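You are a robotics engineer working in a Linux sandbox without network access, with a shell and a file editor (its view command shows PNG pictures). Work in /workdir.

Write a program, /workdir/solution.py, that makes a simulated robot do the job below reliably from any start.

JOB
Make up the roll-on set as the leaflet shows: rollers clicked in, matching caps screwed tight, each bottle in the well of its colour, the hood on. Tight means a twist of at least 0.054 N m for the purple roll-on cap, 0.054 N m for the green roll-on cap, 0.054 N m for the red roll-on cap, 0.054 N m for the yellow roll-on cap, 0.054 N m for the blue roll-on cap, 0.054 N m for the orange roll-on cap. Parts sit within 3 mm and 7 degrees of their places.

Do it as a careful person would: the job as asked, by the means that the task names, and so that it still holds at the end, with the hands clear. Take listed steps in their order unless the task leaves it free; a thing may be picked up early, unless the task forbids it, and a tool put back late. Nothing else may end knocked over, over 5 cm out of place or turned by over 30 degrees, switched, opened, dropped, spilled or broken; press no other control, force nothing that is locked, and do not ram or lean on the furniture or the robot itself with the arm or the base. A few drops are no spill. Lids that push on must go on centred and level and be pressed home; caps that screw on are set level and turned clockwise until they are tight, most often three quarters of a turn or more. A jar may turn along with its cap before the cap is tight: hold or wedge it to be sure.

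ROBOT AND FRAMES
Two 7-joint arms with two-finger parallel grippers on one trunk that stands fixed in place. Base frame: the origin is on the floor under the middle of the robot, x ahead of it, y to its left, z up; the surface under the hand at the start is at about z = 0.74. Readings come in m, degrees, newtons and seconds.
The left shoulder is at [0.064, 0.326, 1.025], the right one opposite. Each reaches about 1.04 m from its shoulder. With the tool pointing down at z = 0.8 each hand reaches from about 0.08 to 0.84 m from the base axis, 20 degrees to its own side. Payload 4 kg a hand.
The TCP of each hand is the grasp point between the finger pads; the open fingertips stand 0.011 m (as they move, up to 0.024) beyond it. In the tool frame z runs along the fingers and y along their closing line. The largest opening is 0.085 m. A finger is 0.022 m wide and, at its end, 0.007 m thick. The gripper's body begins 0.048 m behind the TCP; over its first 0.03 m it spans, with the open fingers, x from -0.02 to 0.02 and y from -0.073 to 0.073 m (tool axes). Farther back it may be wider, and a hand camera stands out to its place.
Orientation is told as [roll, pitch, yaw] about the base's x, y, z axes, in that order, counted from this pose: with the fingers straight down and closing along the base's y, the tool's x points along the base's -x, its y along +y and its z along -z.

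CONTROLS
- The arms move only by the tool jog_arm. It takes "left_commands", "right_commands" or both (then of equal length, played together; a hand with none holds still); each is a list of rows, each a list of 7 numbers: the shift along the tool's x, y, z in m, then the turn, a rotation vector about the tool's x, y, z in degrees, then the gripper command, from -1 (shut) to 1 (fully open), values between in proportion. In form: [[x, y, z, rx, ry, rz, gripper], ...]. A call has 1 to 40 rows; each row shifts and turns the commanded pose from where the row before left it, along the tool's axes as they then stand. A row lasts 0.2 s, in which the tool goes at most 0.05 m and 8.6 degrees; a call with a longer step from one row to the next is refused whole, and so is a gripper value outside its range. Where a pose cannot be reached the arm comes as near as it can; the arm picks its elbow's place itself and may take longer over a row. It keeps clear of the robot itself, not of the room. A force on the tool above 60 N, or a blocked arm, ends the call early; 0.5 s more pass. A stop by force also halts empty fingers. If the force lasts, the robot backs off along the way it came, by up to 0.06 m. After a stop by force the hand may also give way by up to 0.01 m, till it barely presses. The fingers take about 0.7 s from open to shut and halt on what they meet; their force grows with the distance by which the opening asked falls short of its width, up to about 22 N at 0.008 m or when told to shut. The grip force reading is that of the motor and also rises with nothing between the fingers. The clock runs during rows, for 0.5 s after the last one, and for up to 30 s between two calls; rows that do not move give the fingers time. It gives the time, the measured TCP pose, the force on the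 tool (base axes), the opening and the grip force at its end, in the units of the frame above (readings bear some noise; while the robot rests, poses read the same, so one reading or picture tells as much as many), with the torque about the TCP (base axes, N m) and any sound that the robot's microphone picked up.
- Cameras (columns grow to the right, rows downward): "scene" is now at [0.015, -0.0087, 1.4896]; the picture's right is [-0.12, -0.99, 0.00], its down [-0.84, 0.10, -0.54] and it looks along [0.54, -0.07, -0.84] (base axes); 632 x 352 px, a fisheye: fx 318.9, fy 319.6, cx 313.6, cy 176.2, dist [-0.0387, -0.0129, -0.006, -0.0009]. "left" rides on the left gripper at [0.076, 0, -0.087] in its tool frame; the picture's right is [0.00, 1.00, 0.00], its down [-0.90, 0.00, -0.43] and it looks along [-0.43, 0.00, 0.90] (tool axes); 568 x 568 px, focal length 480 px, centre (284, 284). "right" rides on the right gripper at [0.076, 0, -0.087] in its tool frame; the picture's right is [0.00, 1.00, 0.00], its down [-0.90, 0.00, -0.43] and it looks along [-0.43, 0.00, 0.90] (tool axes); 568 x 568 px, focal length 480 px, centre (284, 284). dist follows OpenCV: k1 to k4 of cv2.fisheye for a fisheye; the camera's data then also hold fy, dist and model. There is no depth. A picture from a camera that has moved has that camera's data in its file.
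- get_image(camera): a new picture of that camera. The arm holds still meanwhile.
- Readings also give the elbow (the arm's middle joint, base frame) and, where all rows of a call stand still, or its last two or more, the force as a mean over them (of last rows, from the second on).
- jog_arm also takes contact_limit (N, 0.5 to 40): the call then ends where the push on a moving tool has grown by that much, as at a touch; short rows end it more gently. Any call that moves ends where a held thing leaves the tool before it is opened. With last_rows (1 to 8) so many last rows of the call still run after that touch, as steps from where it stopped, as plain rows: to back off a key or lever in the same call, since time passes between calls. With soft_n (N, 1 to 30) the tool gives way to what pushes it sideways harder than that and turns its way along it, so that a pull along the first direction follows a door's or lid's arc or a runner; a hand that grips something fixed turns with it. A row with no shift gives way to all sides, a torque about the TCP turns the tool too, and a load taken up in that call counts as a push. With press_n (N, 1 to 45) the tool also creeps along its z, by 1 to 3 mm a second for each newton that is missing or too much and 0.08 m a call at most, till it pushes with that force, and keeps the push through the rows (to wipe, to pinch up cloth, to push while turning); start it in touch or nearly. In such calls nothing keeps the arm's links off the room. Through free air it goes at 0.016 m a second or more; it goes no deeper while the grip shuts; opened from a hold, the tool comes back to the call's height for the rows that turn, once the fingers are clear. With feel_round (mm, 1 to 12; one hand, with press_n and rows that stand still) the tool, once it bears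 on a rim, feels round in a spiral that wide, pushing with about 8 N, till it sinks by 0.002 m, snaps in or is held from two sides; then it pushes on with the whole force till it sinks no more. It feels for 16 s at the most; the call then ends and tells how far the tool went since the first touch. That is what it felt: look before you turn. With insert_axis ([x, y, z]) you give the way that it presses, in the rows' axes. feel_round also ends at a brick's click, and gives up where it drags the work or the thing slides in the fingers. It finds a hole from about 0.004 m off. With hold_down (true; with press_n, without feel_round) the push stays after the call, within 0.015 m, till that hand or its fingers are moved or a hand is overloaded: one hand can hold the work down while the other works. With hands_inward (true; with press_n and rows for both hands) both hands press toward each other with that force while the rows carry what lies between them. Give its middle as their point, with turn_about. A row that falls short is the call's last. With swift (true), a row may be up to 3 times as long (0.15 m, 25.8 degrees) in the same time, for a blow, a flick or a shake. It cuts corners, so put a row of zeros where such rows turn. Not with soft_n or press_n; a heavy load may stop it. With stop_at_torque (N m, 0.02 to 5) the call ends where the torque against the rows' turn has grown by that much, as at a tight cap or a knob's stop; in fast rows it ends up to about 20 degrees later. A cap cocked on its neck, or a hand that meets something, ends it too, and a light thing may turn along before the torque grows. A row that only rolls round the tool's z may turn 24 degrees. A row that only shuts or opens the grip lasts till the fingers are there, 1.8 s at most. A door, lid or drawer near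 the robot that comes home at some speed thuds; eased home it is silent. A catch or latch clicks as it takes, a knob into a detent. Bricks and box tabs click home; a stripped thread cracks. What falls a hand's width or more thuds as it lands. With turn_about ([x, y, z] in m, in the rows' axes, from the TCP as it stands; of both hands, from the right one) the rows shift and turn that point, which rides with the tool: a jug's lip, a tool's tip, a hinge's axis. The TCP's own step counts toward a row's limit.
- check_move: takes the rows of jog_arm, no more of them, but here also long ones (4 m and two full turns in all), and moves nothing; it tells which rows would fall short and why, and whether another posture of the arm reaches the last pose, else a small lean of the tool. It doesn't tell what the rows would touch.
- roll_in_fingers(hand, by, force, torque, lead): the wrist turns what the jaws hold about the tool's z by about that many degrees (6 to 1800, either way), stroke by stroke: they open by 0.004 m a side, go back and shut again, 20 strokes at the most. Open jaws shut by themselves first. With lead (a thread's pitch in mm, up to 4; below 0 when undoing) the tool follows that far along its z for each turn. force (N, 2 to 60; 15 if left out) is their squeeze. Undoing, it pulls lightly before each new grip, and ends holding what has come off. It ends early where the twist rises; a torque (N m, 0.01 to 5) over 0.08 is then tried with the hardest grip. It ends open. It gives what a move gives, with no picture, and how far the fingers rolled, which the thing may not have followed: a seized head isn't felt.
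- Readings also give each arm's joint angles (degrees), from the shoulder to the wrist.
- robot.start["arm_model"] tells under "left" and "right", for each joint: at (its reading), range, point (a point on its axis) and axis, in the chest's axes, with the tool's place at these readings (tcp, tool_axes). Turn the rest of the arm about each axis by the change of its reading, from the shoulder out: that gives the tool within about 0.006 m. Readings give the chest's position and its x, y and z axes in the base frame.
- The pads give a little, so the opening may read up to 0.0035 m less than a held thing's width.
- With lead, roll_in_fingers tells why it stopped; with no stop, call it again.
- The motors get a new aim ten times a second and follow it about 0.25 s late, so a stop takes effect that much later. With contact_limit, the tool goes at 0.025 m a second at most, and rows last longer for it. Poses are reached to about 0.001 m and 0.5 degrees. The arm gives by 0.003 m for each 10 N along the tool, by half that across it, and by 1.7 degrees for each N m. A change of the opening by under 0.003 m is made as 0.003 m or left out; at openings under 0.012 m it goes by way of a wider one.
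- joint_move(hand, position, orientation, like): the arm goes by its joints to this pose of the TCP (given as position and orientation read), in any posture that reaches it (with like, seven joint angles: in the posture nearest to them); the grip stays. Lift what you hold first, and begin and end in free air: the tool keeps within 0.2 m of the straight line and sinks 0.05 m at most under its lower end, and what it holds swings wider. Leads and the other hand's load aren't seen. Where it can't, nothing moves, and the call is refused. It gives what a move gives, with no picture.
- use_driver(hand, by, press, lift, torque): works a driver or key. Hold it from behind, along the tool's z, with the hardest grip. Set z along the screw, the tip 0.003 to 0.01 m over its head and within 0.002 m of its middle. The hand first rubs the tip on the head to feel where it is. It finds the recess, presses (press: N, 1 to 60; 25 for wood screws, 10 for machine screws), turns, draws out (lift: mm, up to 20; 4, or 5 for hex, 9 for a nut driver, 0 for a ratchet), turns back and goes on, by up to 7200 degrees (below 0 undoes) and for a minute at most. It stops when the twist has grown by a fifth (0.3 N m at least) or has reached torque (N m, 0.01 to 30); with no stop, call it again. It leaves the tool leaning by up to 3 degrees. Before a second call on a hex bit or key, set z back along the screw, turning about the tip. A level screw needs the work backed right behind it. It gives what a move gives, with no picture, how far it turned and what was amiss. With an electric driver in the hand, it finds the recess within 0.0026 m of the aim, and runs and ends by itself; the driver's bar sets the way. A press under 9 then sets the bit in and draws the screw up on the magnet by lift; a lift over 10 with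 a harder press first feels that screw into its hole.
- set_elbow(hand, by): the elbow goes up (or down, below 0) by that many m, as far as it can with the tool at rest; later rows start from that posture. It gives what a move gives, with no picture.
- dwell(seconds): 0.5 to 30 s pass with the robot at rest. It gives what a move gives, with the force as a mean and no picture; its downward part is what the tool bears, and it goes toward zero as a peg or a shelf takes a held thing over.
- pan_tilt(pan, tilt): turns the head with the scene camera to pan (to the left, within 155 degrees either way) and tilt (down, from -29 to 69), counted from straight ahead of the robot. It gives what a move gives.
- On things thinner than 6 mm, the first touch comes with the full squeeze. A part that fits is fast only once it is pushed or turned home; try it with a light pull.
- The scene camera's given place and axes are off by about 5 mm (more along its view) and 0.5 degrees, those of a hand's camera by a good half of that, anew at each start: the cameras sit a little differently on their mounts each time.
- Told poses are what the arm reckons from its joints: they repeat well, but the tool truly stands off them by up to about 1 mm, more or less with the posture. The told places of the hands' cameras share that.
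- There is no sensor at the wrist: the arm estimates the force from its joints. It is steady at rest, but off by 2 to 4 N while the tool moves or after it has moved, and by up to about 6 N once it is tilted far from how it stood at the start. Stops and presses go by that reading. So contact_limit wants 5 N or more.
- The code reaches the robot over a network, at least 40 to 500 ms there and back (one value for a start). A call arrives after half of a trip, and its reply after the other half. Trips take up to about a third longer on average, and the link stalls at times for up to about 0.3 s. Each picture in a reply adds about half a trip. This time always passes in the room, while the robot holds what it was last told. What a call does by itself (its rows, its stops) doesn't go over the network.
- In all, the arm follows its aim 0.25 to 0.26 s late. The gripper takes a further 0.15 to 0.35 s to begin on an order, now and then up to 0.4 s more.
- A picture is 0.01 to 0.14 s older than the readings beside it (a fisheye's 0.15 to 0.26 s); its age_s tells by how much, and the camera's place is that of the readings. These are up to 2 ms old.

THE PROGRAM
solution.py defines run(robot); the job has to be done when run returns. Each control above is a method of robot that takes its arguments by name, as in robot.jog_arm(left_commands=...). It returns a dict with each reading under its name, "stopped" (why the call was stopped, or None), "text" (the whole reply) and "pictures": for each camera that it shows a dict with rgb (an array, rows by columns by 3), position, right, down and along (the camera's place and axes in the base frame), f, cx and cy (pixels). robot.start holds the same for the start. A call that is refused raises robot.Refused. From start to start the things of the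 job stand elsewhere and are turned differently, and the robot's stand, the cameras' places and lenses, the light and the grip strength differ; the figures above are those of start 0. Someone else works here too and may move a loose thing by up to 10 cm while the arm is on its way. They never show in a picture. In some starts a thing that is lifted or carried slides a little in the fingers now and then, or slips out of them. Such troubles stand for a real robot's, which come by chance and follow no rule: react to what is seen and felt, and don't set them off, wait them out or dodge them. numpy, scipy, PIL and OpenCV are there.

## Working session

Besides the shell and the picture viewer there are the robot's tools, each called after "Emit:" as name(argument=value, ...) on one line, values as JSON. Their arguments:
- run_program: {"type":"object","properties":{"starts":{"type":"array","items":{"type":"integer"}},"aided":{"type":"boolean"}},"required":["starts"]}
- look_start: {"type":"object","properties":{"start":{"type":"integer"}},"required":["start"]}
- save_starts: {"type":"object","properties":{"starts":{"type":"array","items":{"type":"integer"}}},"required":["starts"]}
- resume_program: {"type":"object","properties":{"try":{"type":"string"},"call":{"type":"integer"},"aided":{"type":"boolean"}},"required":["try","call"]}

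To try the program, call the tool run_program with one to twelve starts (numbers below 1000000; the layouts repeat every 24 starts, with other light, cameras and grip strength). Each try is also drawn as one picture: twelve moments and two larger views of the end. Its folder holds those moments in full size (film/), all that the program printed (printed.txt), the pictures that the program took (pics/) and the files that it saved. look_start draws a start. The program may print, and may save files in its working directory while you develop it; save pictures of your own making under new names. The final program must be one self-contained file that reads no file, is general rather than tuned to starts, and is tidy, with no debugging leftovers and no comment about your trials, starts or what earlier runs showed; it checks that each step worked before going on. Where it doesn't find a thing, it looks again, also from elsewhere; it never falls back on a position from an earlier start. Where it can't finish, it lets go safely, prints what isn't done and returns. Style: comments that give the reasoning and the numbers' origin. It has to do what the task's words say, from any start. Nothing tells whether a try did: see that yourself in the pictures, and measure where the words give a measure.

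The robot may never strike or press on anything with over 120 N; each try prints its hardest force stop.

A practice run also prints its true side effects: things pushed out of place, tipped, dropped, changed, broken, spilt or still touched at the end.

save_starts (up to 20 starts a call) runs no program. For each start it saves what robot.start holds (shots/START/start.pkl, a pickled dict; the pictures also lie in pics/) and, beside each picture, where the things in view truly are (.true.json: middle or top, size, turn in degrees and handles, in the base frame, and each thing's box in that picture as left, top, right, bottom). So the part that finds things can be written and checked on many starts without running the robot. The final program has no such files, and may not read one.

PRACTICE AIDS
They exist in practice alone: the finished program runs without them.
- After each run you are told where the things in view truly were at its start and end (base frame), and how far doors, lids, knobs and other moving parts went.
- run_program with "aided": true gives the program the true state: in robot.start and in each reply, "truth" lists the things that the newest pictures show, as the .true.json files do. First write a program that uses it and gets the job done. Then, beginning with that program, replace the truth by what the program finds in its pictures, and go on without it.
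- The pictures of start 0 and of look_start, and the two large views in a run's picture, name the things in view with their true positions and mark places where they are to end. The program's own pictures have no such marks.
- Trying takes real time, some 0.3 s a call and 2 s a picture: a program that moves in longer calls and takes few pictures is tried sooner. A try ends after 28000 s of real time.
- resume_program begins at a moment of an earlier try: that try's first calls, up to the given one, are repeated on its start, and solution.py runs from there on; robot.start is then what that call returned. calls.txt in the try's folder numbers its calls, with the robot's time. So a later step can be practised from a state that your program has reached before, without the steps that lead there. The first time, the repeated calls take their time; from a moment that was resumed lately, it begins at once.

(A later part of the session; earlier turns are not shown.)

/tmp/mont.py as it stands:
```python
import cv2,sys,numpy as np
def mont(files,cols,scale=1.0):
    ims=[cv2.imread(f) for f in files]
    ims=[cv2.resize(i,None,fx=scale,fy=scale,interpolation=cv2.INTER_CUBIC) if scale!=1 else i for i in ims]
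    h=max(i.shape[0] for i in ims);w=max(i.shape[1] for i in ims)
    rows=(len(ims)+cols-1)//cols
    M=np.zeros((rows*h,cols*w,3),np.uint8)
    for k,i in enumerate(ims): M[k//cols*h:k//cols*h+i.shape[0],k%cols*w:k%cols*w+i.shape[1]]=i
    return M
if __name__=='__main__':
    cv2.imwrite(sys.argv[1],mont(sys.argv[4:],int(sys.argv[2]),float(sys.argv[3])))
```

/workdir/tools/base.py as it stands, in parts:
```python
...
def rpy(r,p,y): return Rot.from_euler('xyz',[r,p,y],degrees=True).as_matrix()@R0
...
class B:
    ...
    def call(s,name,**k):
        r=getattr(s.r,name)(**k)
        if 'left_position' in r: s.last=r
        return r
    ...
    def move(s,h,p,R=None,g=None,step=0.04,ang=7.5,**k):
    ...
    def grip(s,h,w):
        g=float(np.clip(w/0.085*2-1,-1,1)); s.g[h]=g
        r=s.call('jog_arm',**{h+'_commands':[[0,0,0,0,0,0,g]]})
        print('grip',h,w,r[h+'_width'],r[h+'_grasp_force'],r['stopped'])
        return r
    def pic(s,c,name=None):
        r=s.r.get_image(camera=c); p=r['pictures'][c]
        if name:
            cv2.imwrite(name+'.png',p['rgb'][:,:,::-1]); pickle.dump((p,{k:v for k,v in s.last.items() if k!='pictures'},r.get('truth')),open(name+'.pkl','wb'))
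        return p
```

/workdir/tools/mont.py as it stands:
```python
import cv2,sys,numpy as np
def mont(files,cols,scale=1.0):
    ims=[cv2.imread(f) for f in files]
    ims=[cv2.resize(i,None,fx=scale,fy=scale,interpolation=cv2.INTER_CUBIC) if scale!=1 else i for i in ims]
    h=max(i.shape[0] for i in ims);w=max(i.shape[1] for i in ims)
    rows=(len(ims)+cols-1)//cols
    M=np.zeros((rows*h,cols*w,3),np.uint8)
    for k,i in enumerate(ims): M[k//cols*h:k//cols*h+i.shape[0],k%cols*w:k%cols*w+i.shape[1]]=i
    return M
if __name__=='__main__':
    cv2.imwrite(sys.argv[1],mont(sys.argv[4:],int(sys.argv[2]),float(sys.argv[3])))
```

View /tmp/m.png

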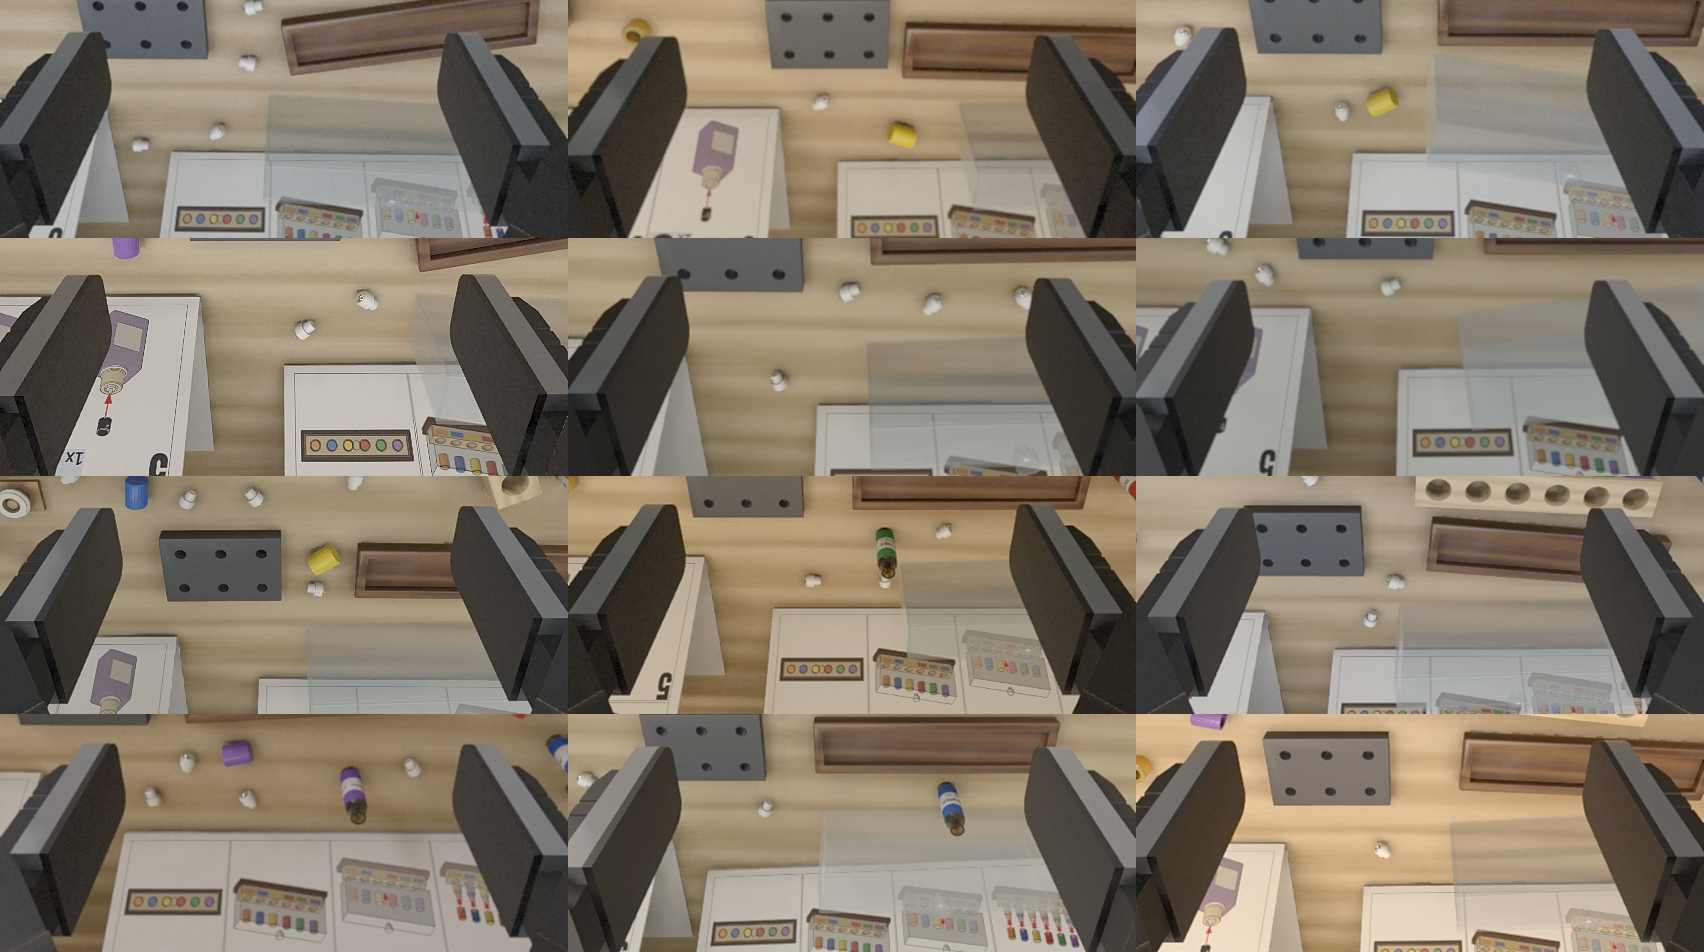

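```bash
cd /workdir; cat > tools/kin.py <<'E'
import numpy as np
from scipy.spatial.transform import Rotation as Rot
def rodr(a,t):
    K=np.array([[0,-a[2],a[1]],[a[2],0,-a[0]],[-a[1],a[0],0]])
    return np.eye(3)+np.sin(t)*K+(1-np.cos(t))*K@K
class Kin:
    def __init__(s,st,h):
        m=st['arm_model'][h]; c=np.array(st['chest position']); A=np.array(st['chest axes']).T
        s.q0=np.radians(m['at']); s.P=np.array(m['point'])@A.T+c; s.A=np.array(m['axis'])@A.T
        s.A/=np.linalg.norm(s.A,axis=1)[:,None]
        s.tcp=A@np.array(m['tcp'])+c; s.R=A@np.array(m['tool_axes']).T; s.rng=np.radians(m['range'])
    def fk(s,q):
        R=np.eye(3);t=np.zeros(3);P=[];A=[]
        for i in range(7):
            P.append(R@s.P[i]+t);A.append(R@s.A[i])
            Ri=rodr(s.A[i],q[i]-s.q0[i]); t=t+R@(s.P[i]-Ri@s.P[i]); R=R@Ri
        return R@s.tcp+t,R@s.R,np.array(P),np.array(A)
E
python3 - <<'E'
import pickle,sys,numpy as np,glob
sys.path.insert(0,'tools')
from kin import *
from base import *
np.set_printoptions(precision=4,suppress=True,linewidth=150)
for s in (0,1):
  st=pickle.load(open(f'shots/{s}/start.pkl','rb'))
  for h in ('left','right'):
    k=Kin(st,h); p,R,P,A=k.fk(np.zeros(7)); print(h,p);print(R);print(np.c_[P,A])
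st=pickle.load(open(f'shots/0/start.pkl','rb'));k=Kin(st,'right')
for f in sorted(glob.glob('runs/003_start0/*.pkl')):
    p,r,_=pickle.load(open(f,'rb'))
    R=rpy(*r['right_orientation']); t=np.array(r['right_position']); C=np.array([p['right'],p['down'],p['along']]).T
    pp,RR,_,_=k.fk(np.radians(r['right_joint angles']))
    print(f[-10:],np.round(R.T@(np.array(p['position'])-t)*1000,1),np.round(Rot.from_matrix(R.T@C).as_euler('zyx',degrees=True),2),(pp-t)*1000,r['right_joint angles'])
E
```

```text
left [0.0601 0.3288 2.0693]
[[-1.      0.0005  0.0001]
 [-0.0005 -1.      0.0001]
 [ 0.0001  0.0001  1.    ]]
[[ 0.0601  0.33    0.8963  0.      0.     -1.    ]
 [ 0.0601  0.3354  1.0247 -0.0004  1.      0.    ]
 [ 0.06    0.3418  1.235   0.     -0.      1.    ]
 [ 0.06    0.3354  1.4454 -0.0004  1.     -0.    ]
 [ 0.0599  0.3291  1.6538  0.0001  0.0001  1.    ]
 [ 0.0599  0.3289  1.7598 -0.0005  1.     -0.0001]
 [ 0.06    0.3287  1.9273  0.0001  0.0001  1.    ]]
right [ 0.0604 -0.3285  2.0693]
[[-1.      0.0003 -0.    ]
 [-0.0003 -1.      0.    ]
 [-0.      0.      1.    ]]
[[ 0.0603 -0.33    0.8963  0.      0.      1.    ]
 [ 0.0604 -0.3353  1.0247 -0.0005  1.      0.    ]
 [ 0.0603 -0.3417  1.235   0.     -0.     -1.    ]
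 [ 0.0603 -0.3354  1.4454 -0.0004  1.     -0.    ]
 [ 0.0603 -0.329   1.6539 -0.0001 -0.     -1.    ]
 [ 0.0603 -0.3288  1.7598 -0.0004  1.      0.    ]
 [ 0.0603 -0.3286  1.9273  0.     -0.     -1.    ]]
left [0.0599 0.3287 2.0696]
[[-1.      0.0003 -0.    ]
 [-0.0003 -1.      0.0001]
 [-0.      0.0001  1.    ]]
[[ 0.0598  0.33    0.8965  0.      0.     -1.    ]
 [ 0.0597  0.3354  1.0249 -0.0004  1.      0.    ]
 [ 0.0598  0.3418  1.2353  0.      0.      1.    ]
 [ 0.0598  0.3354  1.4457 -0.0003  1.     -0.    ]
 [ 0.0598  0.329   1.6542  0.0001  0.      1.    ]
 [ 0.0599  0.3288  1.7601 -0.0004  1.     -0.    ]
 [ 0.0599  0.3286  1.9276 -0.      0.0001  1.    ]]
right [ 0.0602 -0.3286  2.0696]
[[-1.      0.0003  0.    ]
 [-0.0003 -1.      0.    ]
 [ 0.      0.      1.    ]]
[[ 0.06   -0.33    0.8965  0.      0.      1.    ]
 [ 0.06   -0.3354  1.0249 -0.0003  1.      0.    ]
 [ 0.0601 -0.3417  1.2353 -0.      0.     -1.    ]
 [ 0.06   -0.3353  1.4457 -0.0003  1.      0.0001]
 [ 0.0601 -0.329   1.6541 -0.0001  0.0001 -1.    ]
 [ 0.06   -0.3288  1.7601 -0.0002  1.      0.0001]
 [ 0.0601 -0.3286  1.9276 -0.     -0.     -1.    ]]
rt0/L0.pkl [ 77.   -0.5 -87.8] [ 90.11 -25.66  -0.18] [ 0.0777 -0.1115 -0.0428] [33.2, 33.6, -18.1, 71.6, 42.4, 57.5, 116.1]
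rt0/L1.pkl [ 76.1  -1.1 -86.9] [ 90.21 -25.75  -0.  ] [-0.1023  0.4737  0.2089] [39.0, 60.7, -18.2, 19.1, 40.6, 75.8, 134.2]
rt0/L2.pkl [ 76.5  -0.6 -87.2] [ 90.1  -25.53   0.08] [0.0666 0.3184 0.3914] [20.9, 41.6, -20.1, 59.3, 39.3, 55.1, 131.5]
rt0/L3.pkl [ 76.2  -1.3 -87.1] [ 90.15 -25.38  -0.01] [0.1914 0.2497 0.0445] [22.3, 46.3, -15.2, 70.5, 45.0, 40.8, 121.0]
rt0/L4.pkl [ 76.4  -1.  -87.3] [ 90.06 -25.57  -0.06] [ 0.7054 -0.5797  0.2892] [37.0, 60.9, -15.7, 38.9, 42.9, 59.5, 122.8]
/block.pkl [ 76.8  -0.6 -87. ] [ 90.08 -25.58  -0.06] [ 0.3057 -0.0134  0.1221] [25.3, 35.9, -29.2, 101.5, 22.7, 48.5, 115.2]
bottle.pkl [ 77.1  -0.8 -86.9] [ 90.04 -25.48  -0.09] [ 0.5102 -0.0795 -0.1352] [26.6, 50.0, -28.0, 74.5, 24.0, 61.4, 122.3]
t0/cap.pkl [ 76.6  -0.7 -87.1] [ 90.04 -25.38  -0.1 ] [ 0.2115  0.5316 -0.2895] [1.0, 35.4, -26.5, 117.0, 27.9, 33.6, 132.7]
0/hood.pkl [ 77.1  -0.7 -86.9] [ 90.01 -25.54  -0.08] [-0.1277  0.2786 -0.5775] [27.1, 61.3, -27.4, 26.3, 23.9, 94.8, 141.1]
/plate.pkl [ 78.2  -0.3 -86. ] [ 90.06 -25.54   0.08] [ 0.1661  0.6681 -0.5625] [-0.5, 53.9, -29.0, 61.7, 24.5, 69.8, 153.6]
plinth.pkl [ 77.2  -0.4 -87.3] [ 90.03 -25.67  -0.07] [0.0069 0.7197 0.4203] [24.8, 62.2, -27.6, 38.1, 24.3, 83.2, 138.4]
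roller.pkl [ 77.   -1.3 -87.2] [ 89.98 -25.5   -0.24] [-0.3676 -0.0571 -0.3211] [10.9, 36.2, -23.4, 121.5, 30.1, 27.8, 122.7]
```

```bash
cd /workdir; sed -i "s/pickle.dump((p,{k:v for k,v in s.last.items() if k!='pictures'},r.get('truth'))/pickle.dump((p,{k:v for k,v in (r if 'left_position' in r else s.last).items() if k!='pictures'},r.get('truth'))/" tools/base.py
cat > tools/p2.py <<'E'
def run(robot):
    b=B(robot)
    r=robot.get_image(camera='right'); print(r['text'],list(r.keys()))
    h='right'
    b.move(h,[0.5,-0.2,1.0],rpy(0,0,0))
    def show(r): print(r['t'],r[h+'_position'],r[h+'_orientation'],r[h+'_wrist_force'],r[h+'_moment'])
    for i in range(3): show(b.call('dwell',seconds=0.5))
    for i in range(3): show(b.call('jog_arm',right_commands=[[0,0,0,0,0,0,1]]))
    for i in range(4): show(b.call('jog_arm',right_commands=[[0.0003,0,0,0,0,0,1]]))
    for i in range(4): show(b.call('jog_arm',right_commands=[[0,0,0,0,0,0.1,1]]))
    for i in range(3): show(b.call('jog_arm',right_commands=[[0,0.01,0,0,0,0,1]]))
    for i in range(3): show(b.call('jog_arm',right_commands=[[0,-0.01,0,0,0,0,1]]+[[0,0,0,0,0,0,1]]*3))
    print(robot.check_move(right_commands=[[-0.5,0,0,0,0,0,1]]))
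    print(robot.check_move(right_commands=[[0,0,0,0,0,-90,1]])['text'])
    c=np.array([0.63,-0.21,0.89])
    n=0
    for yaw in (0,-60,-120,-180,-240,-300):
        b.move(h,c,rpy(0,0,yaw)); b.call('dwell',seconds=0.5); b.pic(h,'c%02d'%n); n+=1; print(b.last['right_joint angles'])
    b.move(h,c,rpy(0,0,-180))
    for d in ([0.04,0,0],[-0.04,0,0],[0,0.06,0],[0,-0.06,0],[0,0,0.1],[0,0,-0.06]):
        b.move(h,c+d,rpy(0,0,-180)); b.call('dwell',seconds=0.5); b.pic(h,'c%02d'%n); n+=1
    for pitch in (-30,-60,-90):
        R=rpy(0,0,-180); R=Rot.from_euler('y',pitch,degrees=True).as_matrix()@R
        b.move(h,[0.56,-0.21,0.87],R); b.call('dwell',seconds=0.5); b.pic(h,'c%02d'%n); n+=1; print(b.last['right_joint angles'])
    b.pic('scene','s0')
    b.move(h,[0.5,-0.25,0.95],rpy(0,0,-180))
    b.move(h,[0.40,-0.02,0.86],rpy(0,0,-180));b.call('dwell',seconds=0.5); b.pic(h,'c%02d'%n); n+=1
    b.move(h,[0.40,-0.02,0.9],rpy(0,0,-180))
    b.move(h,[0.40,-0.3,0.85],rpy(0,0,-180))
    for w in (0.06,0.04,0.03,0.02,0.013,0.0):
        b.grip(h,w); b.call('dwell',seconds=0.5); b.pic(h,'g%02d'%(w*1000))
    b.move(h,[0.40,-0.3,0.78])
    r=b.move(h,[0.40,-0.3,0.75],step=0.002,contact_limit=5); print(r['text'])
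    b.move(h,[0.40,-0.3,0.85])
    b.move(h,[0.40,-0.35,0.9],Rot.from_euler('x',90,degrees=True).as_matrix()@rpy(0,0,-180),g=-0.3)
    h='left'
    b.move(h,[0.40,0.2,1.0],rpy(0,0,0))
    b.move(h,[0.42,0.05,1.0],rpy(40,0,0)); 
    b.pic(h,'other')
E
cat tools/base.py tools/p2.py > solution.py; sed -i 's/b.move(h,\[0.40,-0.35,0.9\],Rot.*/b.move(h,[0.42,-0.25,0.9],rpy(0,0,-90),g=-0.3)/; s/rpy(40,0,0)/Rot.from_euler("x",-40,degrees=True).as_matrix()@rpy(0,0,-90)/' solution.py; tail -8 solution.py
```

```text
    b.move(h,[0.40,-0.3,0.78])
    r=b.move(h,[0.40,-0.3,0.75],step=0.002,contact_limit=5); print(r['text'])
    b.move(h,[0.40,-0.3,0.85])
    b.move(h,[0.42,-0.25,0.9],rpy(0,0,-90),g=-0.3)
    h='left'
    b.move(h,[0.40,0.2,1.0],rpy(0,0,0))
    b.move(h,[0.42,0.05,1.0],Rot.from_euler("x",-40,degrees=True).as_matrix()@rpy(0,0,-90)); 
    b.pic(h,'other')
```

Emit:
run_program(starts=[0])

```text
start 0: the program ran to its end; ended at 139 s after 102 calls; force stops 0; side effects: none; picture: runs/004_start0/film.png
truly, at the start (base frame, m): dark wooden plinth middle [0.635, 0.033, 0.747], turned -80.0 degrees; bamboo well block middle [0.381, -0.014, 0.755], turned 92.0 degrees; purple lavender roll-on bottle middle [0.491, 0.045, 0.771], turned -160.0 degrees; green tea tree roll-on bottle middle [0.746, 0.183, 0.771], turned 131.0 degrees; red rosehip roll-on bottle middle [0.657, 0.281, 0.771], turned -136.0 degrees; yellow chamomile roll-on bottle middle [0.559, -0.008, 0.771], turned -81.0 degrees; blue juniper roll-on bottle middle [0.515, 0.149, 0.771], turned 110.0 degrees; orange neroli roll-on bottle middle [0.714, 0.243, 0.771], turned 38.0 degrees; clear display hood middle [0.748, 0.01, 0.794], turned -94.0 degrees; white roller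 insert middle [0.764, -0.155, 0.747], turned 47.0 degrees; white roller insert middle [0.674, -0.119, 0.746], turned -174.0 degrees; white roller insert middle [0.609, -0.114, 0.746], turned 29.0 degrees; white roller insert middle [0.39, -0.17, 0.746], turned 80.0 degrees; white roller insert middle [0.784, -0.239, 0.746], turned 87.0 degrees; white roller insert middle [0.493, 0.091, 0.747], turned -102.0 degrees; purple roll-on cap middle [0.457, -0.225, 0.75], turned 156.0 degrees
truly, at the end (base frame, m): dark wooden plinth middle [0.635, 0.033, 0.747], turned -80.0 degrees; bamboo well block middle [0.381, -0.014, 0.755], turned 92.0 degrees; purple lavender roll-on bottle middle [0.491, 0.045, 0.771], turned -160.0 degrees; yellow chamomile roll-on bottle middle [0.559, -0.008, 0.771], turned -81.0 degrees; blue juniper roll-on bottle middle [0.515, 0.149, 0.771], turned 110.0 degrees; clear display hood middle [0.748, 0.01, 0.794], turned -94.0 degrees; white roller insert middle [0.609, -0.114, 0.746], turned 29.0 degrees; white roller insert middle [0.39, -0.17, 0.746], turned 80.0 degrees; purple roll-on cap middle [0.457, -0.225, 0.75], turned 156.0 degrees; green roll-on cap middle [0.627, 0.221, 0.75], turned -141.0 degrees; red roll-on cap middle [0.497, 0.312, 0.75], turned -44.0 degrees; yellow roll-on cap middle [0.497, -0.043, 0.75], turned 127.0 degrees; blue roll-on cap middle [0.365, -0.278, 0.75], turned -46.0 degrees; orange roll-on cap middle [0.576, 0.266, 0.75], turned 49.0 degrees; white neck ring middle [0.545, -0.395, 0.756], turned -90.0 degrees; ring rest middle [0.545, -0.395, 0.748], turned -90.0 degrees

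move right [ 0.56 -0.21  0.87] err mm [ 0.1 -0.4  0.7] ang 0.41 F [2.9, -1.8, 1.3] w 0.085 None [] t 87.7
[43.1, 77.0, 12.8, 140.1, -41.8, -110.4, -33.6]
move right [ 0.5  -0.25  0.95] err mm [ 54.9  36.5 -71.7] ang 81.9 F [0.8, -3.2, 0.7] w 0.085 None [] t 91.6
move right [ 0.4  -0.02  0.86] err mm [ 0.  -0.8 -0.7] ang 0.37 F [2.2, -1.9, -0.1] w 0.085 None [] t 96.3
move right [ 0.4  -0.02  0.9 ] err mm [-1.  -0.4 -0.2] ang 0.25 F [0.2, -1.0, -0.1] w 0.085 None [] t 99.4
move right [ 0.4  -0.3   0.85] err mm [0.6 0.7 0.5] ang 0.22 F [-0.4, -0.5, -0.2] w 0.085 None [] t 102.6
grip right 0.06 0.0601 0.1 None
grip right 0.04 0.0402 0.1 None
grip right 0.03 0.03 0.1 None
grip right 0.02 0.0199 0.0 None
grip right 0.013 0.0133 0.1 None
grip right 0.0 0.0 17.0 None
move right [ 0.4  -0.3   0.78] err mm [-0.4 -0.9 -0.6] ang 0.0 F [-0.3, -0.8, 3.3] w 0.0 None [] t 124.8
move right [ 0.4  -0.3   0.75] err mm [ 0.6 -0.1 14. ] ang 0.0 F [0.1, -1.1, 4.7] w 0.0 stopped in row 10 (right hand): the force on the tool changed by as much as was asked; the commanded pose now lies on the row's line, as far along as the tool got [] t 127.6
t: 127.6
left_position: [0.4676, 0.2754, 1.0657]
left_orientation: [0.0, 0.0, 0.0]
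left_wrist_force: [-1.3, -0.9, 0.0]
left_moment: [0.14, -0.18, 0.1]
left_width: 0.085
left_grasp_force: 0.0
left_joint angles: [136.6, -45.0, 80.6, 88.1, 44.7, 98.1, 128.0]
left_elbow: [0.2802, 0.5231, 1.327]
right_position: [0.4006, -0.3001, 0.764]
right_orientation: [0.0, 0.1, 179.8]
right_wrist_force: [0.1, -1.1, 4.7]
right_moment: [0.15, 0.03, 0.29]
right_width: 0.0
right_grasp_force: 16.9
right_joint angles: [-41.1, 82.3, -90.8, 124.9, -96.7, -86.3, 96.1]
right_elbow: [0.3659, -0.6119, 1.0871]
right joints allow a turn about the tool's z of: [340.0, -80.0]
chest position: [0.0002, 0.0, 1.0247]
chest axes: [[1.0, 0.0, 0.0], [0.0, 1.0, 0.0], [0.0, 0.0, 1.0]]
head pan, tilt: [-6.9, 57.3]
stopped in row 10 (right hand): the force on the tool changed by as much as was asked; the commanded pose now lies on the row's line, as far along as the tool got
move right [ 0.4  -0.3   0.85] err mm [-0.8 -0.1  0.5] ang 0.1 F [-1.0, -2.3, -1.2] w 0.0 None [] t 129.1
move right [ 0.42 -0.25  0.9 ] err mm [-1.6  0.  -2.2] ang 2.3 F [0.9, -2.1, 0.6] w 0.03 None [] t 132.7
move left [0.4 0.2 1. ] err mm [-0.9 -0.3  0.4] ang 0.22 F [-0.5, 0.2, -0.2] w 0.085 None [] t 134.3
move left [0.42 0.05 1.  ] err mm [ 0.7 -0.1 -0.1] ang 0.58 F [-0.9, 0.9, -1.4] w 0.085 None [] t 138.0
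```

```bash
cd /workdir; head -n 105 runs/004_start0/printed.txt | cut -c1-700; cd runs/004_start0;  python3 ../../tools/mont.py /tmp/m.png 5 0.66 c*.png g*.png other.png s0.png
```

```text
taken ['stopped', 'text', 'taken', 'pictures']
move right [ 0.5 -0.2  1. ] err mm [ 0.2 -0.6 -0.3] ang 0.17 F [2.5, -1.2, 1.2] w 0.085 None [] t 2.1
3.5 [0.5001, -0.2006, 0.9997] [0.0, 0.0, 0.1] [2.4, -1.3, 0.7] [0.22, 0.42, 0.16]
4.8 [0.5001, -0.2007, 0.9996] [0.0, 0.0, 0.1] [2.3, -1.3, 0.8] [0.22, 0.41, 0.16]
6.1 [0.5001, -0.2007, 0.9996] [0.0, 0.0, 0.1] [2.3, -1.3, 0.7] [0.22, 0.42, 0.16]
7.2 [0.5002, -0.2007, 0.9996] [0.0, 0.0, 0.1] [2.4, -1.4, 0.8] [0.23, 0.42, 0.16]
8.3 [0.5001, -0.2007, 0.9996] [0.0, 0.0, 0.1] [2.4, -1.3, 0.8] [0.21, 0.42, 0.16]
9.3 [0.5001, -0.2007, 0.9996] [0.0, 0.0, 0.1] [2.3, -1.4, 0.7] [0.22, 0.42, 0.16]
10.3 [0.5001, -0.2007, 0.9996] [0.0, 0.0, 0.1] [2.3, -1.3, 0.8] [0.22, 0.42, 0.16]
11.4 [0.499, -0.2005, 0.9999] [0.0, 0.0, 0.1] [2.3, -1.5, 1.0] [0.21, 0.4, 0.17]
12.5 [0.4991, -0.2006, 0.9999] [0.0, 0.0, 0.1] [2.3, -1.4, 1.1] [0.21, 0.41, 0.18]
13.5 [0.4991, -0.2006, 0.9999] [0.0, 0.0, 0.1] [2.3, -1.5, 1.1] [0.22, 0.4, 0.18]
14.6 [0.4991, -0.2006, 0.9999] [0.0, 0.0, 0.1] [2.3, -1.5, 1.0] [0.22, 0.4, 0.17]
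15.6 [0.499, -0.2005, 0.9998] [0.0, 0.0, -0.5] [2.4, -1.0, 1.0] [0.13, 0.44, 0.19]
16.6 [0.4991, -0.2006, 0.9999] [0.0, 0.0, -0.4] [2.4, -1.1, 1.1] [0.14, 0.45, 0.19]
17.6 [0.4991, -0.2006, 0.9999] [0.0, 0.0, -0.4] [2.4, -0.9, 1.0] [0.12, 0.44, 0.2]
18.6 [0.4989, -0.1909, 0.9999] [0.0, 0.0, -0.4] [1.8, -2.0, 1.3] [0.34, 0.35, 0.13]
19.6 [0.4987, -0.1807, 0.9998] [0.0, 0.0, -0.4] [1.4, -2.2, 0.8] [0.35, -0.01, 0.08]
20.7 [0.4986, -0.1706, 0.9998] [-0.1, 0.1, -0.4] [0.2, -0.6, 0.8] [0.06, -0.02, 0.13]
22.3 [0.4985, -0.1803, 1.0003] [0.0, 0.0, -0.4] [0.7, 0.0, 1.6] [-0.01, 0.12, 0.16]
23.9 [0.4988, -0.19, 1.0] [0.0, 0.0, -0.4] [-0.2, 0.1, 2.0] [0.07, -0.03, 0.13]
25.6 [0.4987, -0.2, 0.9995] [0.0, 0.0, -0.5] [0.6, -0.3, 0.9] [0.1, 0.11, 0.06]
{'stopped': None, 'text': 'right hand would fall short: row 1 (row 1: joint 4 at its end (1 is at the shoulder); short by 0.272 m and 0.0 degrees; no clear posture reaches the last pose from here)', 'right hand would fall short': 'row 1 (row 1: joint 4 at its end (1 is at the shoulder); short by 0.272 m and 0.0 degrees; no clear posture reaches the last pose from here)', 'pictures': {}}
right hand would fall short: row 1 (row 1: joint 6, 7 at its end (1 is at the shoulder); short by 0.002 m and 17.0 degrees; another posture of the arm reaches the last pose)
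move right [ 0.63 -0.21  0.89] err mm [ 0.  -0.5 -0.4] ang 0.1 F [0.2, -1.3, 1.3] w 0.085 None [] t 28.2
[0.1, 46.7, -23.8, 68.8, 18.5, 68.0, 156.0]
move right [ 0.63 -0.21  0.89] err mm [ 0.2  0.8 -0.9] ang 0.42 F [-0.3, 0.5, -1.3] w 0.085 None [] t 32.7
[7.6, 45.1, -8.6, 68.5, 6.6, 67.1, 103.5]
move right [ 0.63 -0.21  0.89] err mm [-0.2 -0.2 -0.2] ang 0.2 F [1.7, -0.5, 0.3] w 0.085 None [] t 37.0
[15.0, 44.3, 6.5, 69.5, -5.0, 66.5, 52.1]
move right [ 0.63 -0.21  0.89] err mm [-0.1  0.   0.5] ang 0.28 F [1.0, -0.8, 3.0] w 0.085 None [] t 41.5
[22.1, 45.1, 20.4, 69.7, -15.2, 67.9, -1.6]
move right [ 0.63 -0.21  0.89] err mm [ 0.2 -0.6 -0.5] ang 0.49 F [0.3, -1.0, 1.3] w 0.085 None [] t 46.0
[28.9, 47.2, 35.2, 70.4, -27.0, 70.2, -53.8]
move right [ 0.63 -0.21  0.89] err mm [-0.5  0.2 -0.1] ang 0.22 F [0.7, -1.4, 1.9] w 0.085 None [] t 50.4
[34.9, 50.8, 49.1, 70.5, -37.2, 74.5, -107.3]
move right [ 0.63 -0.21  0.89] err mm [ 0.2  0.2 -0.1] ang 0.41 F [1.3, -1.4, -0.6] w 0.085 None [] t 56.3
move right [ 0.67 -0.21  0.89] err mm [-0.7 -0.6  0. ] ang 0.59 F [0.9, -0.1, 0.7] w 0.085 None [] t 57.4
move right [ 0.59 -0.21  0.89] err mm [0.5 0.  0.2] ang 0.1 F [0.1, -0.6, 1.1] w 0.085 None [] t 60.6
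move right [ 0.63 -0.15  0.89] err mm [-0.2 -0.9  0.6] ang 0.41 F [-0.5, 0.8, 1.4] w 0.085 None [] t 64.4
move right [ 0.63 -0.27  0.89] err mm [0.8 2.1 0.5] ang 0.41 F [-1.0, -1.8, 0.7] w 0.085 None [] t 68.4
move right [ 0.63 -0.21  0.99] err mm [-0.4 -0.4 -0.3] ang 0.14 F [0.7, -1.2, 0.6] w 0.085 None [] t 71.8
move right [ 0.63 -0.21  0.83] err mm [ 0.3 -0.5  0.2] ang 0.2 F [-0.7, -1.3, 1.2] w 0.085 None [] t 76.2
move right [ 0.56 -0.21  0.87] err mm [-0.4 -1.2 -0.4] ang 0.48 F [1.5, -3.3, 1.7] w 0.085 None [] t 80.0
[35.3, 27.9, 22.3, 120.4, -17.6, 4.6, -1.0]
move right [ 0.56 -0.21  0.87] err mm [-0.3  0.7  0.6] ang 0.37 F [2.4, -3.0, -0.2] w 0.085 None [] t 83.9
[39.0, 42.1, 15.7, 142.0, -20.6, -58.3, -12.2]
move right [ 0.56 -0.21  0.87] err mm [ 0.1 -0.4  0.7] ang 0.41 F [2.9, -1.8, 1.3] w 0.085 None [] t 87.7
[43.1, 77.0, 12.8, 140.1, -41.8, -110.4, -33.6]
move right [ 0.5  -0.25  0.95] err mm [ 54.9  36.5 -71.7] ang 81.9 F [0.8, -3.2, 0.7] w 0.085 None [] t 91.6
move right [ 0.4  -0.02  0.86] err mm [ 0.  -0.8 -0.7] ang 0.37 F [2.2, -1.9, -0.1] w 0.085 None [] t 96.3
move right [ 0.4  -0.02  0.9 ] err mm [-1.  -0.4 -0.2] ang 0.25 F [0.2, -1.0, -0.1] w 0.085 None [] t 99.4
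move right [ 0.4  -0.3   0.85] err mm [0.6 0.7 0.5] ang 0.22 F [-0.4, -0.5, -0.2] w 0.085 None [] t 102.6
grip right 0.06 0.0601 0.1 None
grip right 0.04 0.0402 0.1 None
grip right 0.03 0.03 0.1 None
grip right 0.02 0.0199 0.0 None
grip right 0.013 0.0133 0.1 None
grip right 0.0 0.0 17.0 None
move right [ 0.4  -0.3   0.78] err mm [-0.4 -0.9 -0.6] ang 0.0 F [-0.3, -0.8, 3.3] w 0.0 None [] t 124.8
move right [ 0.4  -0.3   0.75] err mm [ 0.6 -0.1 14. ] ang 0.0 F [0.1, -1.1, 4.7] w 0.0 stopped in row 10 (right hand): the force on the tool changed by as much as was asked; the commanded pose now lies on the row's line, as far along as the tool got [] t 127.6
t: 127.6
left_position: [0.4676, 0.2754, 1.0657]
left_orientation: [0.0, 0.0, 0.0]
left_wrist_force: [-1.3, -0.9, 0.0]
left_moment: [0.14, -0.18, 0.1]
left_width: 0.085
left_grasp_force: 0.0
left_joint angles: [136.6, -45.0, 80.6, 88.1, 44.7, 98.1, 128.0]
left_elbow: [0.2802, 0.5231, 1.327]
right_position: [0.4006, -0.3001, 0.764]
right_orientation: [0.0, 0.1, 179.8]
right_wrist_force: [0.1, -1.1, 4.7]
right_moment: [0.15, 0.03, 0.29]
right_width: 0.0
right_grasp_force: 16.9
right_joint angles: [-41.1, 82.3, -90.8, 124.9, -96.7, -86.3, 96.1]
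right_elbow: [0.3659, -0.6119, 1.0871]
right joints allow a turn about the tool's z of: [340.0, -80.0]
chest position: [0.0002, 0.0, 1.0247]
chest axes: [[1.0, 0.0, 0.0], [0.0, 1.0, 0.0], [0.0, 0.0, 1.0]]
head pan, tilt: [-6.9, 57.3]
stopped in row 10 (right hand): the force on the tool changed by as much as was asked; the commanded pose now lies on the row's line, as far along as the tool got
move right [ 0.4  -0.3   0.85] err mm [-0.8 -0.1  0.5] ang 0.1 F [-1.0, -2.3, -1.2] w 0.0 None [] t 129.1
move right [ 0.42 -0.25  0.9 ] err mm [-1.6  0.  -2.2] ang 2.3 F [0.9, -2.1, 0.6] w 0.03 None [] t 132.7
move left [0.4 0.2 1. ] err mm [-0.9 -0.3  0.4] ang 0.22 F [-0.5, 0.2, -0.2] w 0.085 None [] t 134.3
move left [0.42 0.05 1.  ] err mm [ 0.7 -0.1 -0.1] ang 0.58 F [-0.9, 0.9, -1.4] w 0.085 None [] t 138.0
```

View /tmp/m.png

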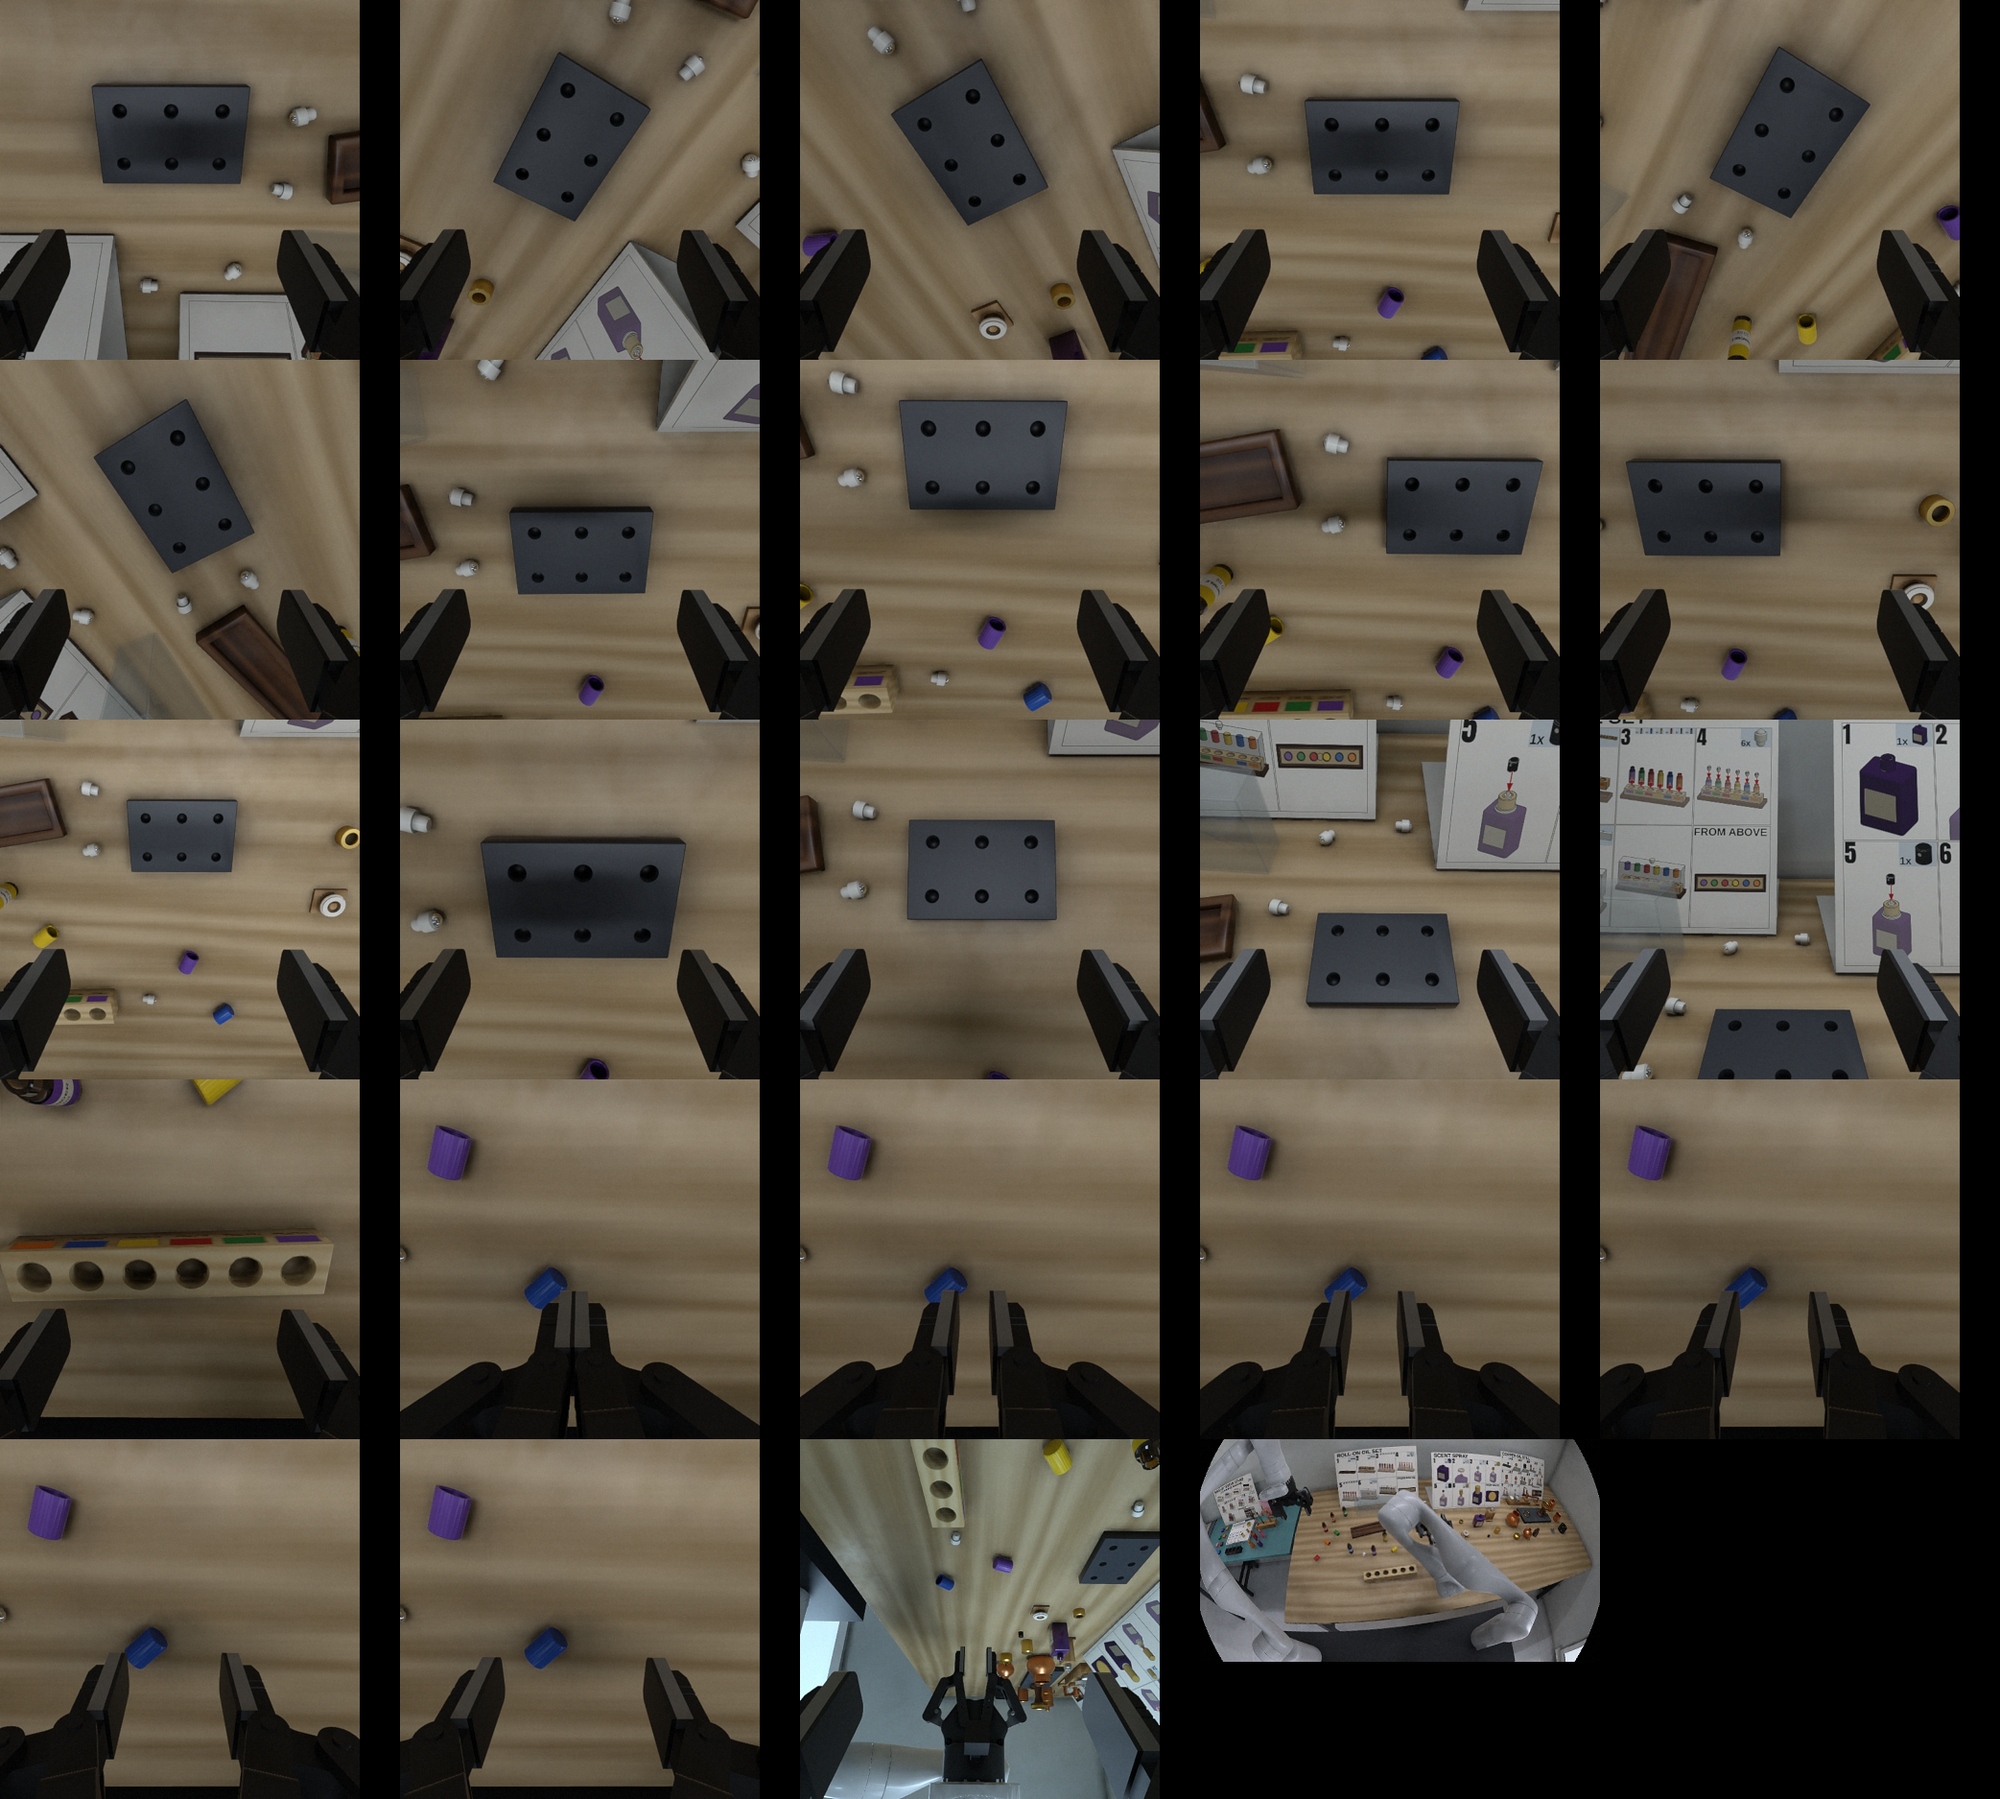

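```bash
cd /workdir; cat > tools/cal1.py <<'E'
import pickle,sys,numpy as np,glob,cv2
sys.path.insert(0,'tools')
from base import *
from scipy.optimize import least_squares
np.set_printoptions(precision=3,suppress=True,linewidth=170)
def cam(p): return np.array(p['position']),np.array([p['right'],p['down'],p['along']]).T
def proj(c,C,X,f=480.4):
    q=(X-c)@C; return q[...,:2]/q[...,2:]*f+283.5
def back(c,C,uv,z):
    d=np.c_[(np.atleast_2d(uv)-283.5)/480.4,np.ones(len(np.atleast_2d(uv)))]@C.T
    return c+d*((z-c[2])/d[:,2:])
D=[]
for f in sorted(glob.glob('runs/004_start0/c*.pkl'))[:15]:
    p,r,_=pickle.load(open(f,'rb')); c,C=cam(p)
    R=rpy(*r['right_orientation']); t=np.array(r['right_position'])
    print(f[-7:],R.T@(c-t)*1000,Rot.from_matrix(R.T@C).as_euler('zyx',degrees=True))
    D.append((p,c,C,t,R))
p,c,C,t,R=D[0]
print(back(c,C,np.array([[121,112],[173,112],[225,112],[125,165],[173,165],[222,165]])/0.66/0.9707,0.75))
E
python3 tools/cal1.py; python3 - <<'E'
import cv2,numpy as np
def crop(f,x,y,w,h,s,g=0.7):
    im=cv2.imread(f)[y:y+h,x:x+w]; im=cv2.resize(im,None,fx=s,fy=s,interpolation=cv2.INTER_CUBIC); return np.clip((im/255.)**g*255,0,255).astype(np.uint8)
a=crop('runs/004_start0/c11.png',170,190,150,150,4,0.5)
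b=crop('runs/003_start0/roller.png',170,300,150,150,4)
c=crop('runs/003_start0/bottle.png',200,220,150,150,4)
d=crop('runs/003_start0/plinth.png',90,10,150,150,4)
e=crop('runs/003_start0/block.png',170,190,150,150,4)
f=crop('runs/003_start0/plinth.png',400,130,150,150,4)
cv2.imwrite('/tmp/m.png',np.vstack([np.hstack([a,b,c]),np.hstack([d,e,f])]))
E
```

```text
c00.pkl [ 76.949  -0.551 -86.634] [ 90.026 -25.55   -0.106]
c01.pkl [ 75.96   -0.939 -87.397] [ 90.028 -25.416  -0.021]
c02.pkl [ 75.255   0.004 -86.869] [ 90.091 -25.419   0.056]
c03.pkl [ 75.7     0.504 -86.999] [ 90.103 -25.462   0.121]
c04.pkl [ 76.622   0.998 -87.072] [ 90.108 -25.511   0.129]
c05.pkl [ 77.109   0.363 -87.331] [ 90.104 -25.61    0.089]
c06.pkl [ 75.76    0.546 -86.703] [ 90.053 -25.456   0.055]
c07.pkl [ 75.596   0.504 -87.163] [ 90.047 -25.46    0.132]
c08.pkl [ 75.648   0.693 -86.939] [ 90.04  -25.45    0.128]
c09.pkl [ 75.556   0.635 -87.004] [ 90.011 -25.476   0.122]
c10.pkl [ 75.697   0.7   -86.865] [ 90.003 -25.389   0.105]
c11.pkl [ 75.497   0.6   -87.064] [ 90.039 -25.384   0.123]
c12.pkl [ 75.809   0.667 -87.511] [ 90.073 -25.442   0.056]
c13.pkl [ 76.051   0.377 -87.416] [ 90.091 -25.417   0.097]
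c14.pkl [ 76.9     0.591 -87.206] [ 90.172 -25.481  -0.048]
[[ 0.605 -0.256  0.75 ]
 [ 0.605 -0.218  0.75 ]
 [ 0.605 -0.179  0.75 ]
 [ 0.647 -0.256  0.75 ]
 [ 0.647 -0.218  0.75 ]
 [ 0.647 -0.179  0.75 ]]
```

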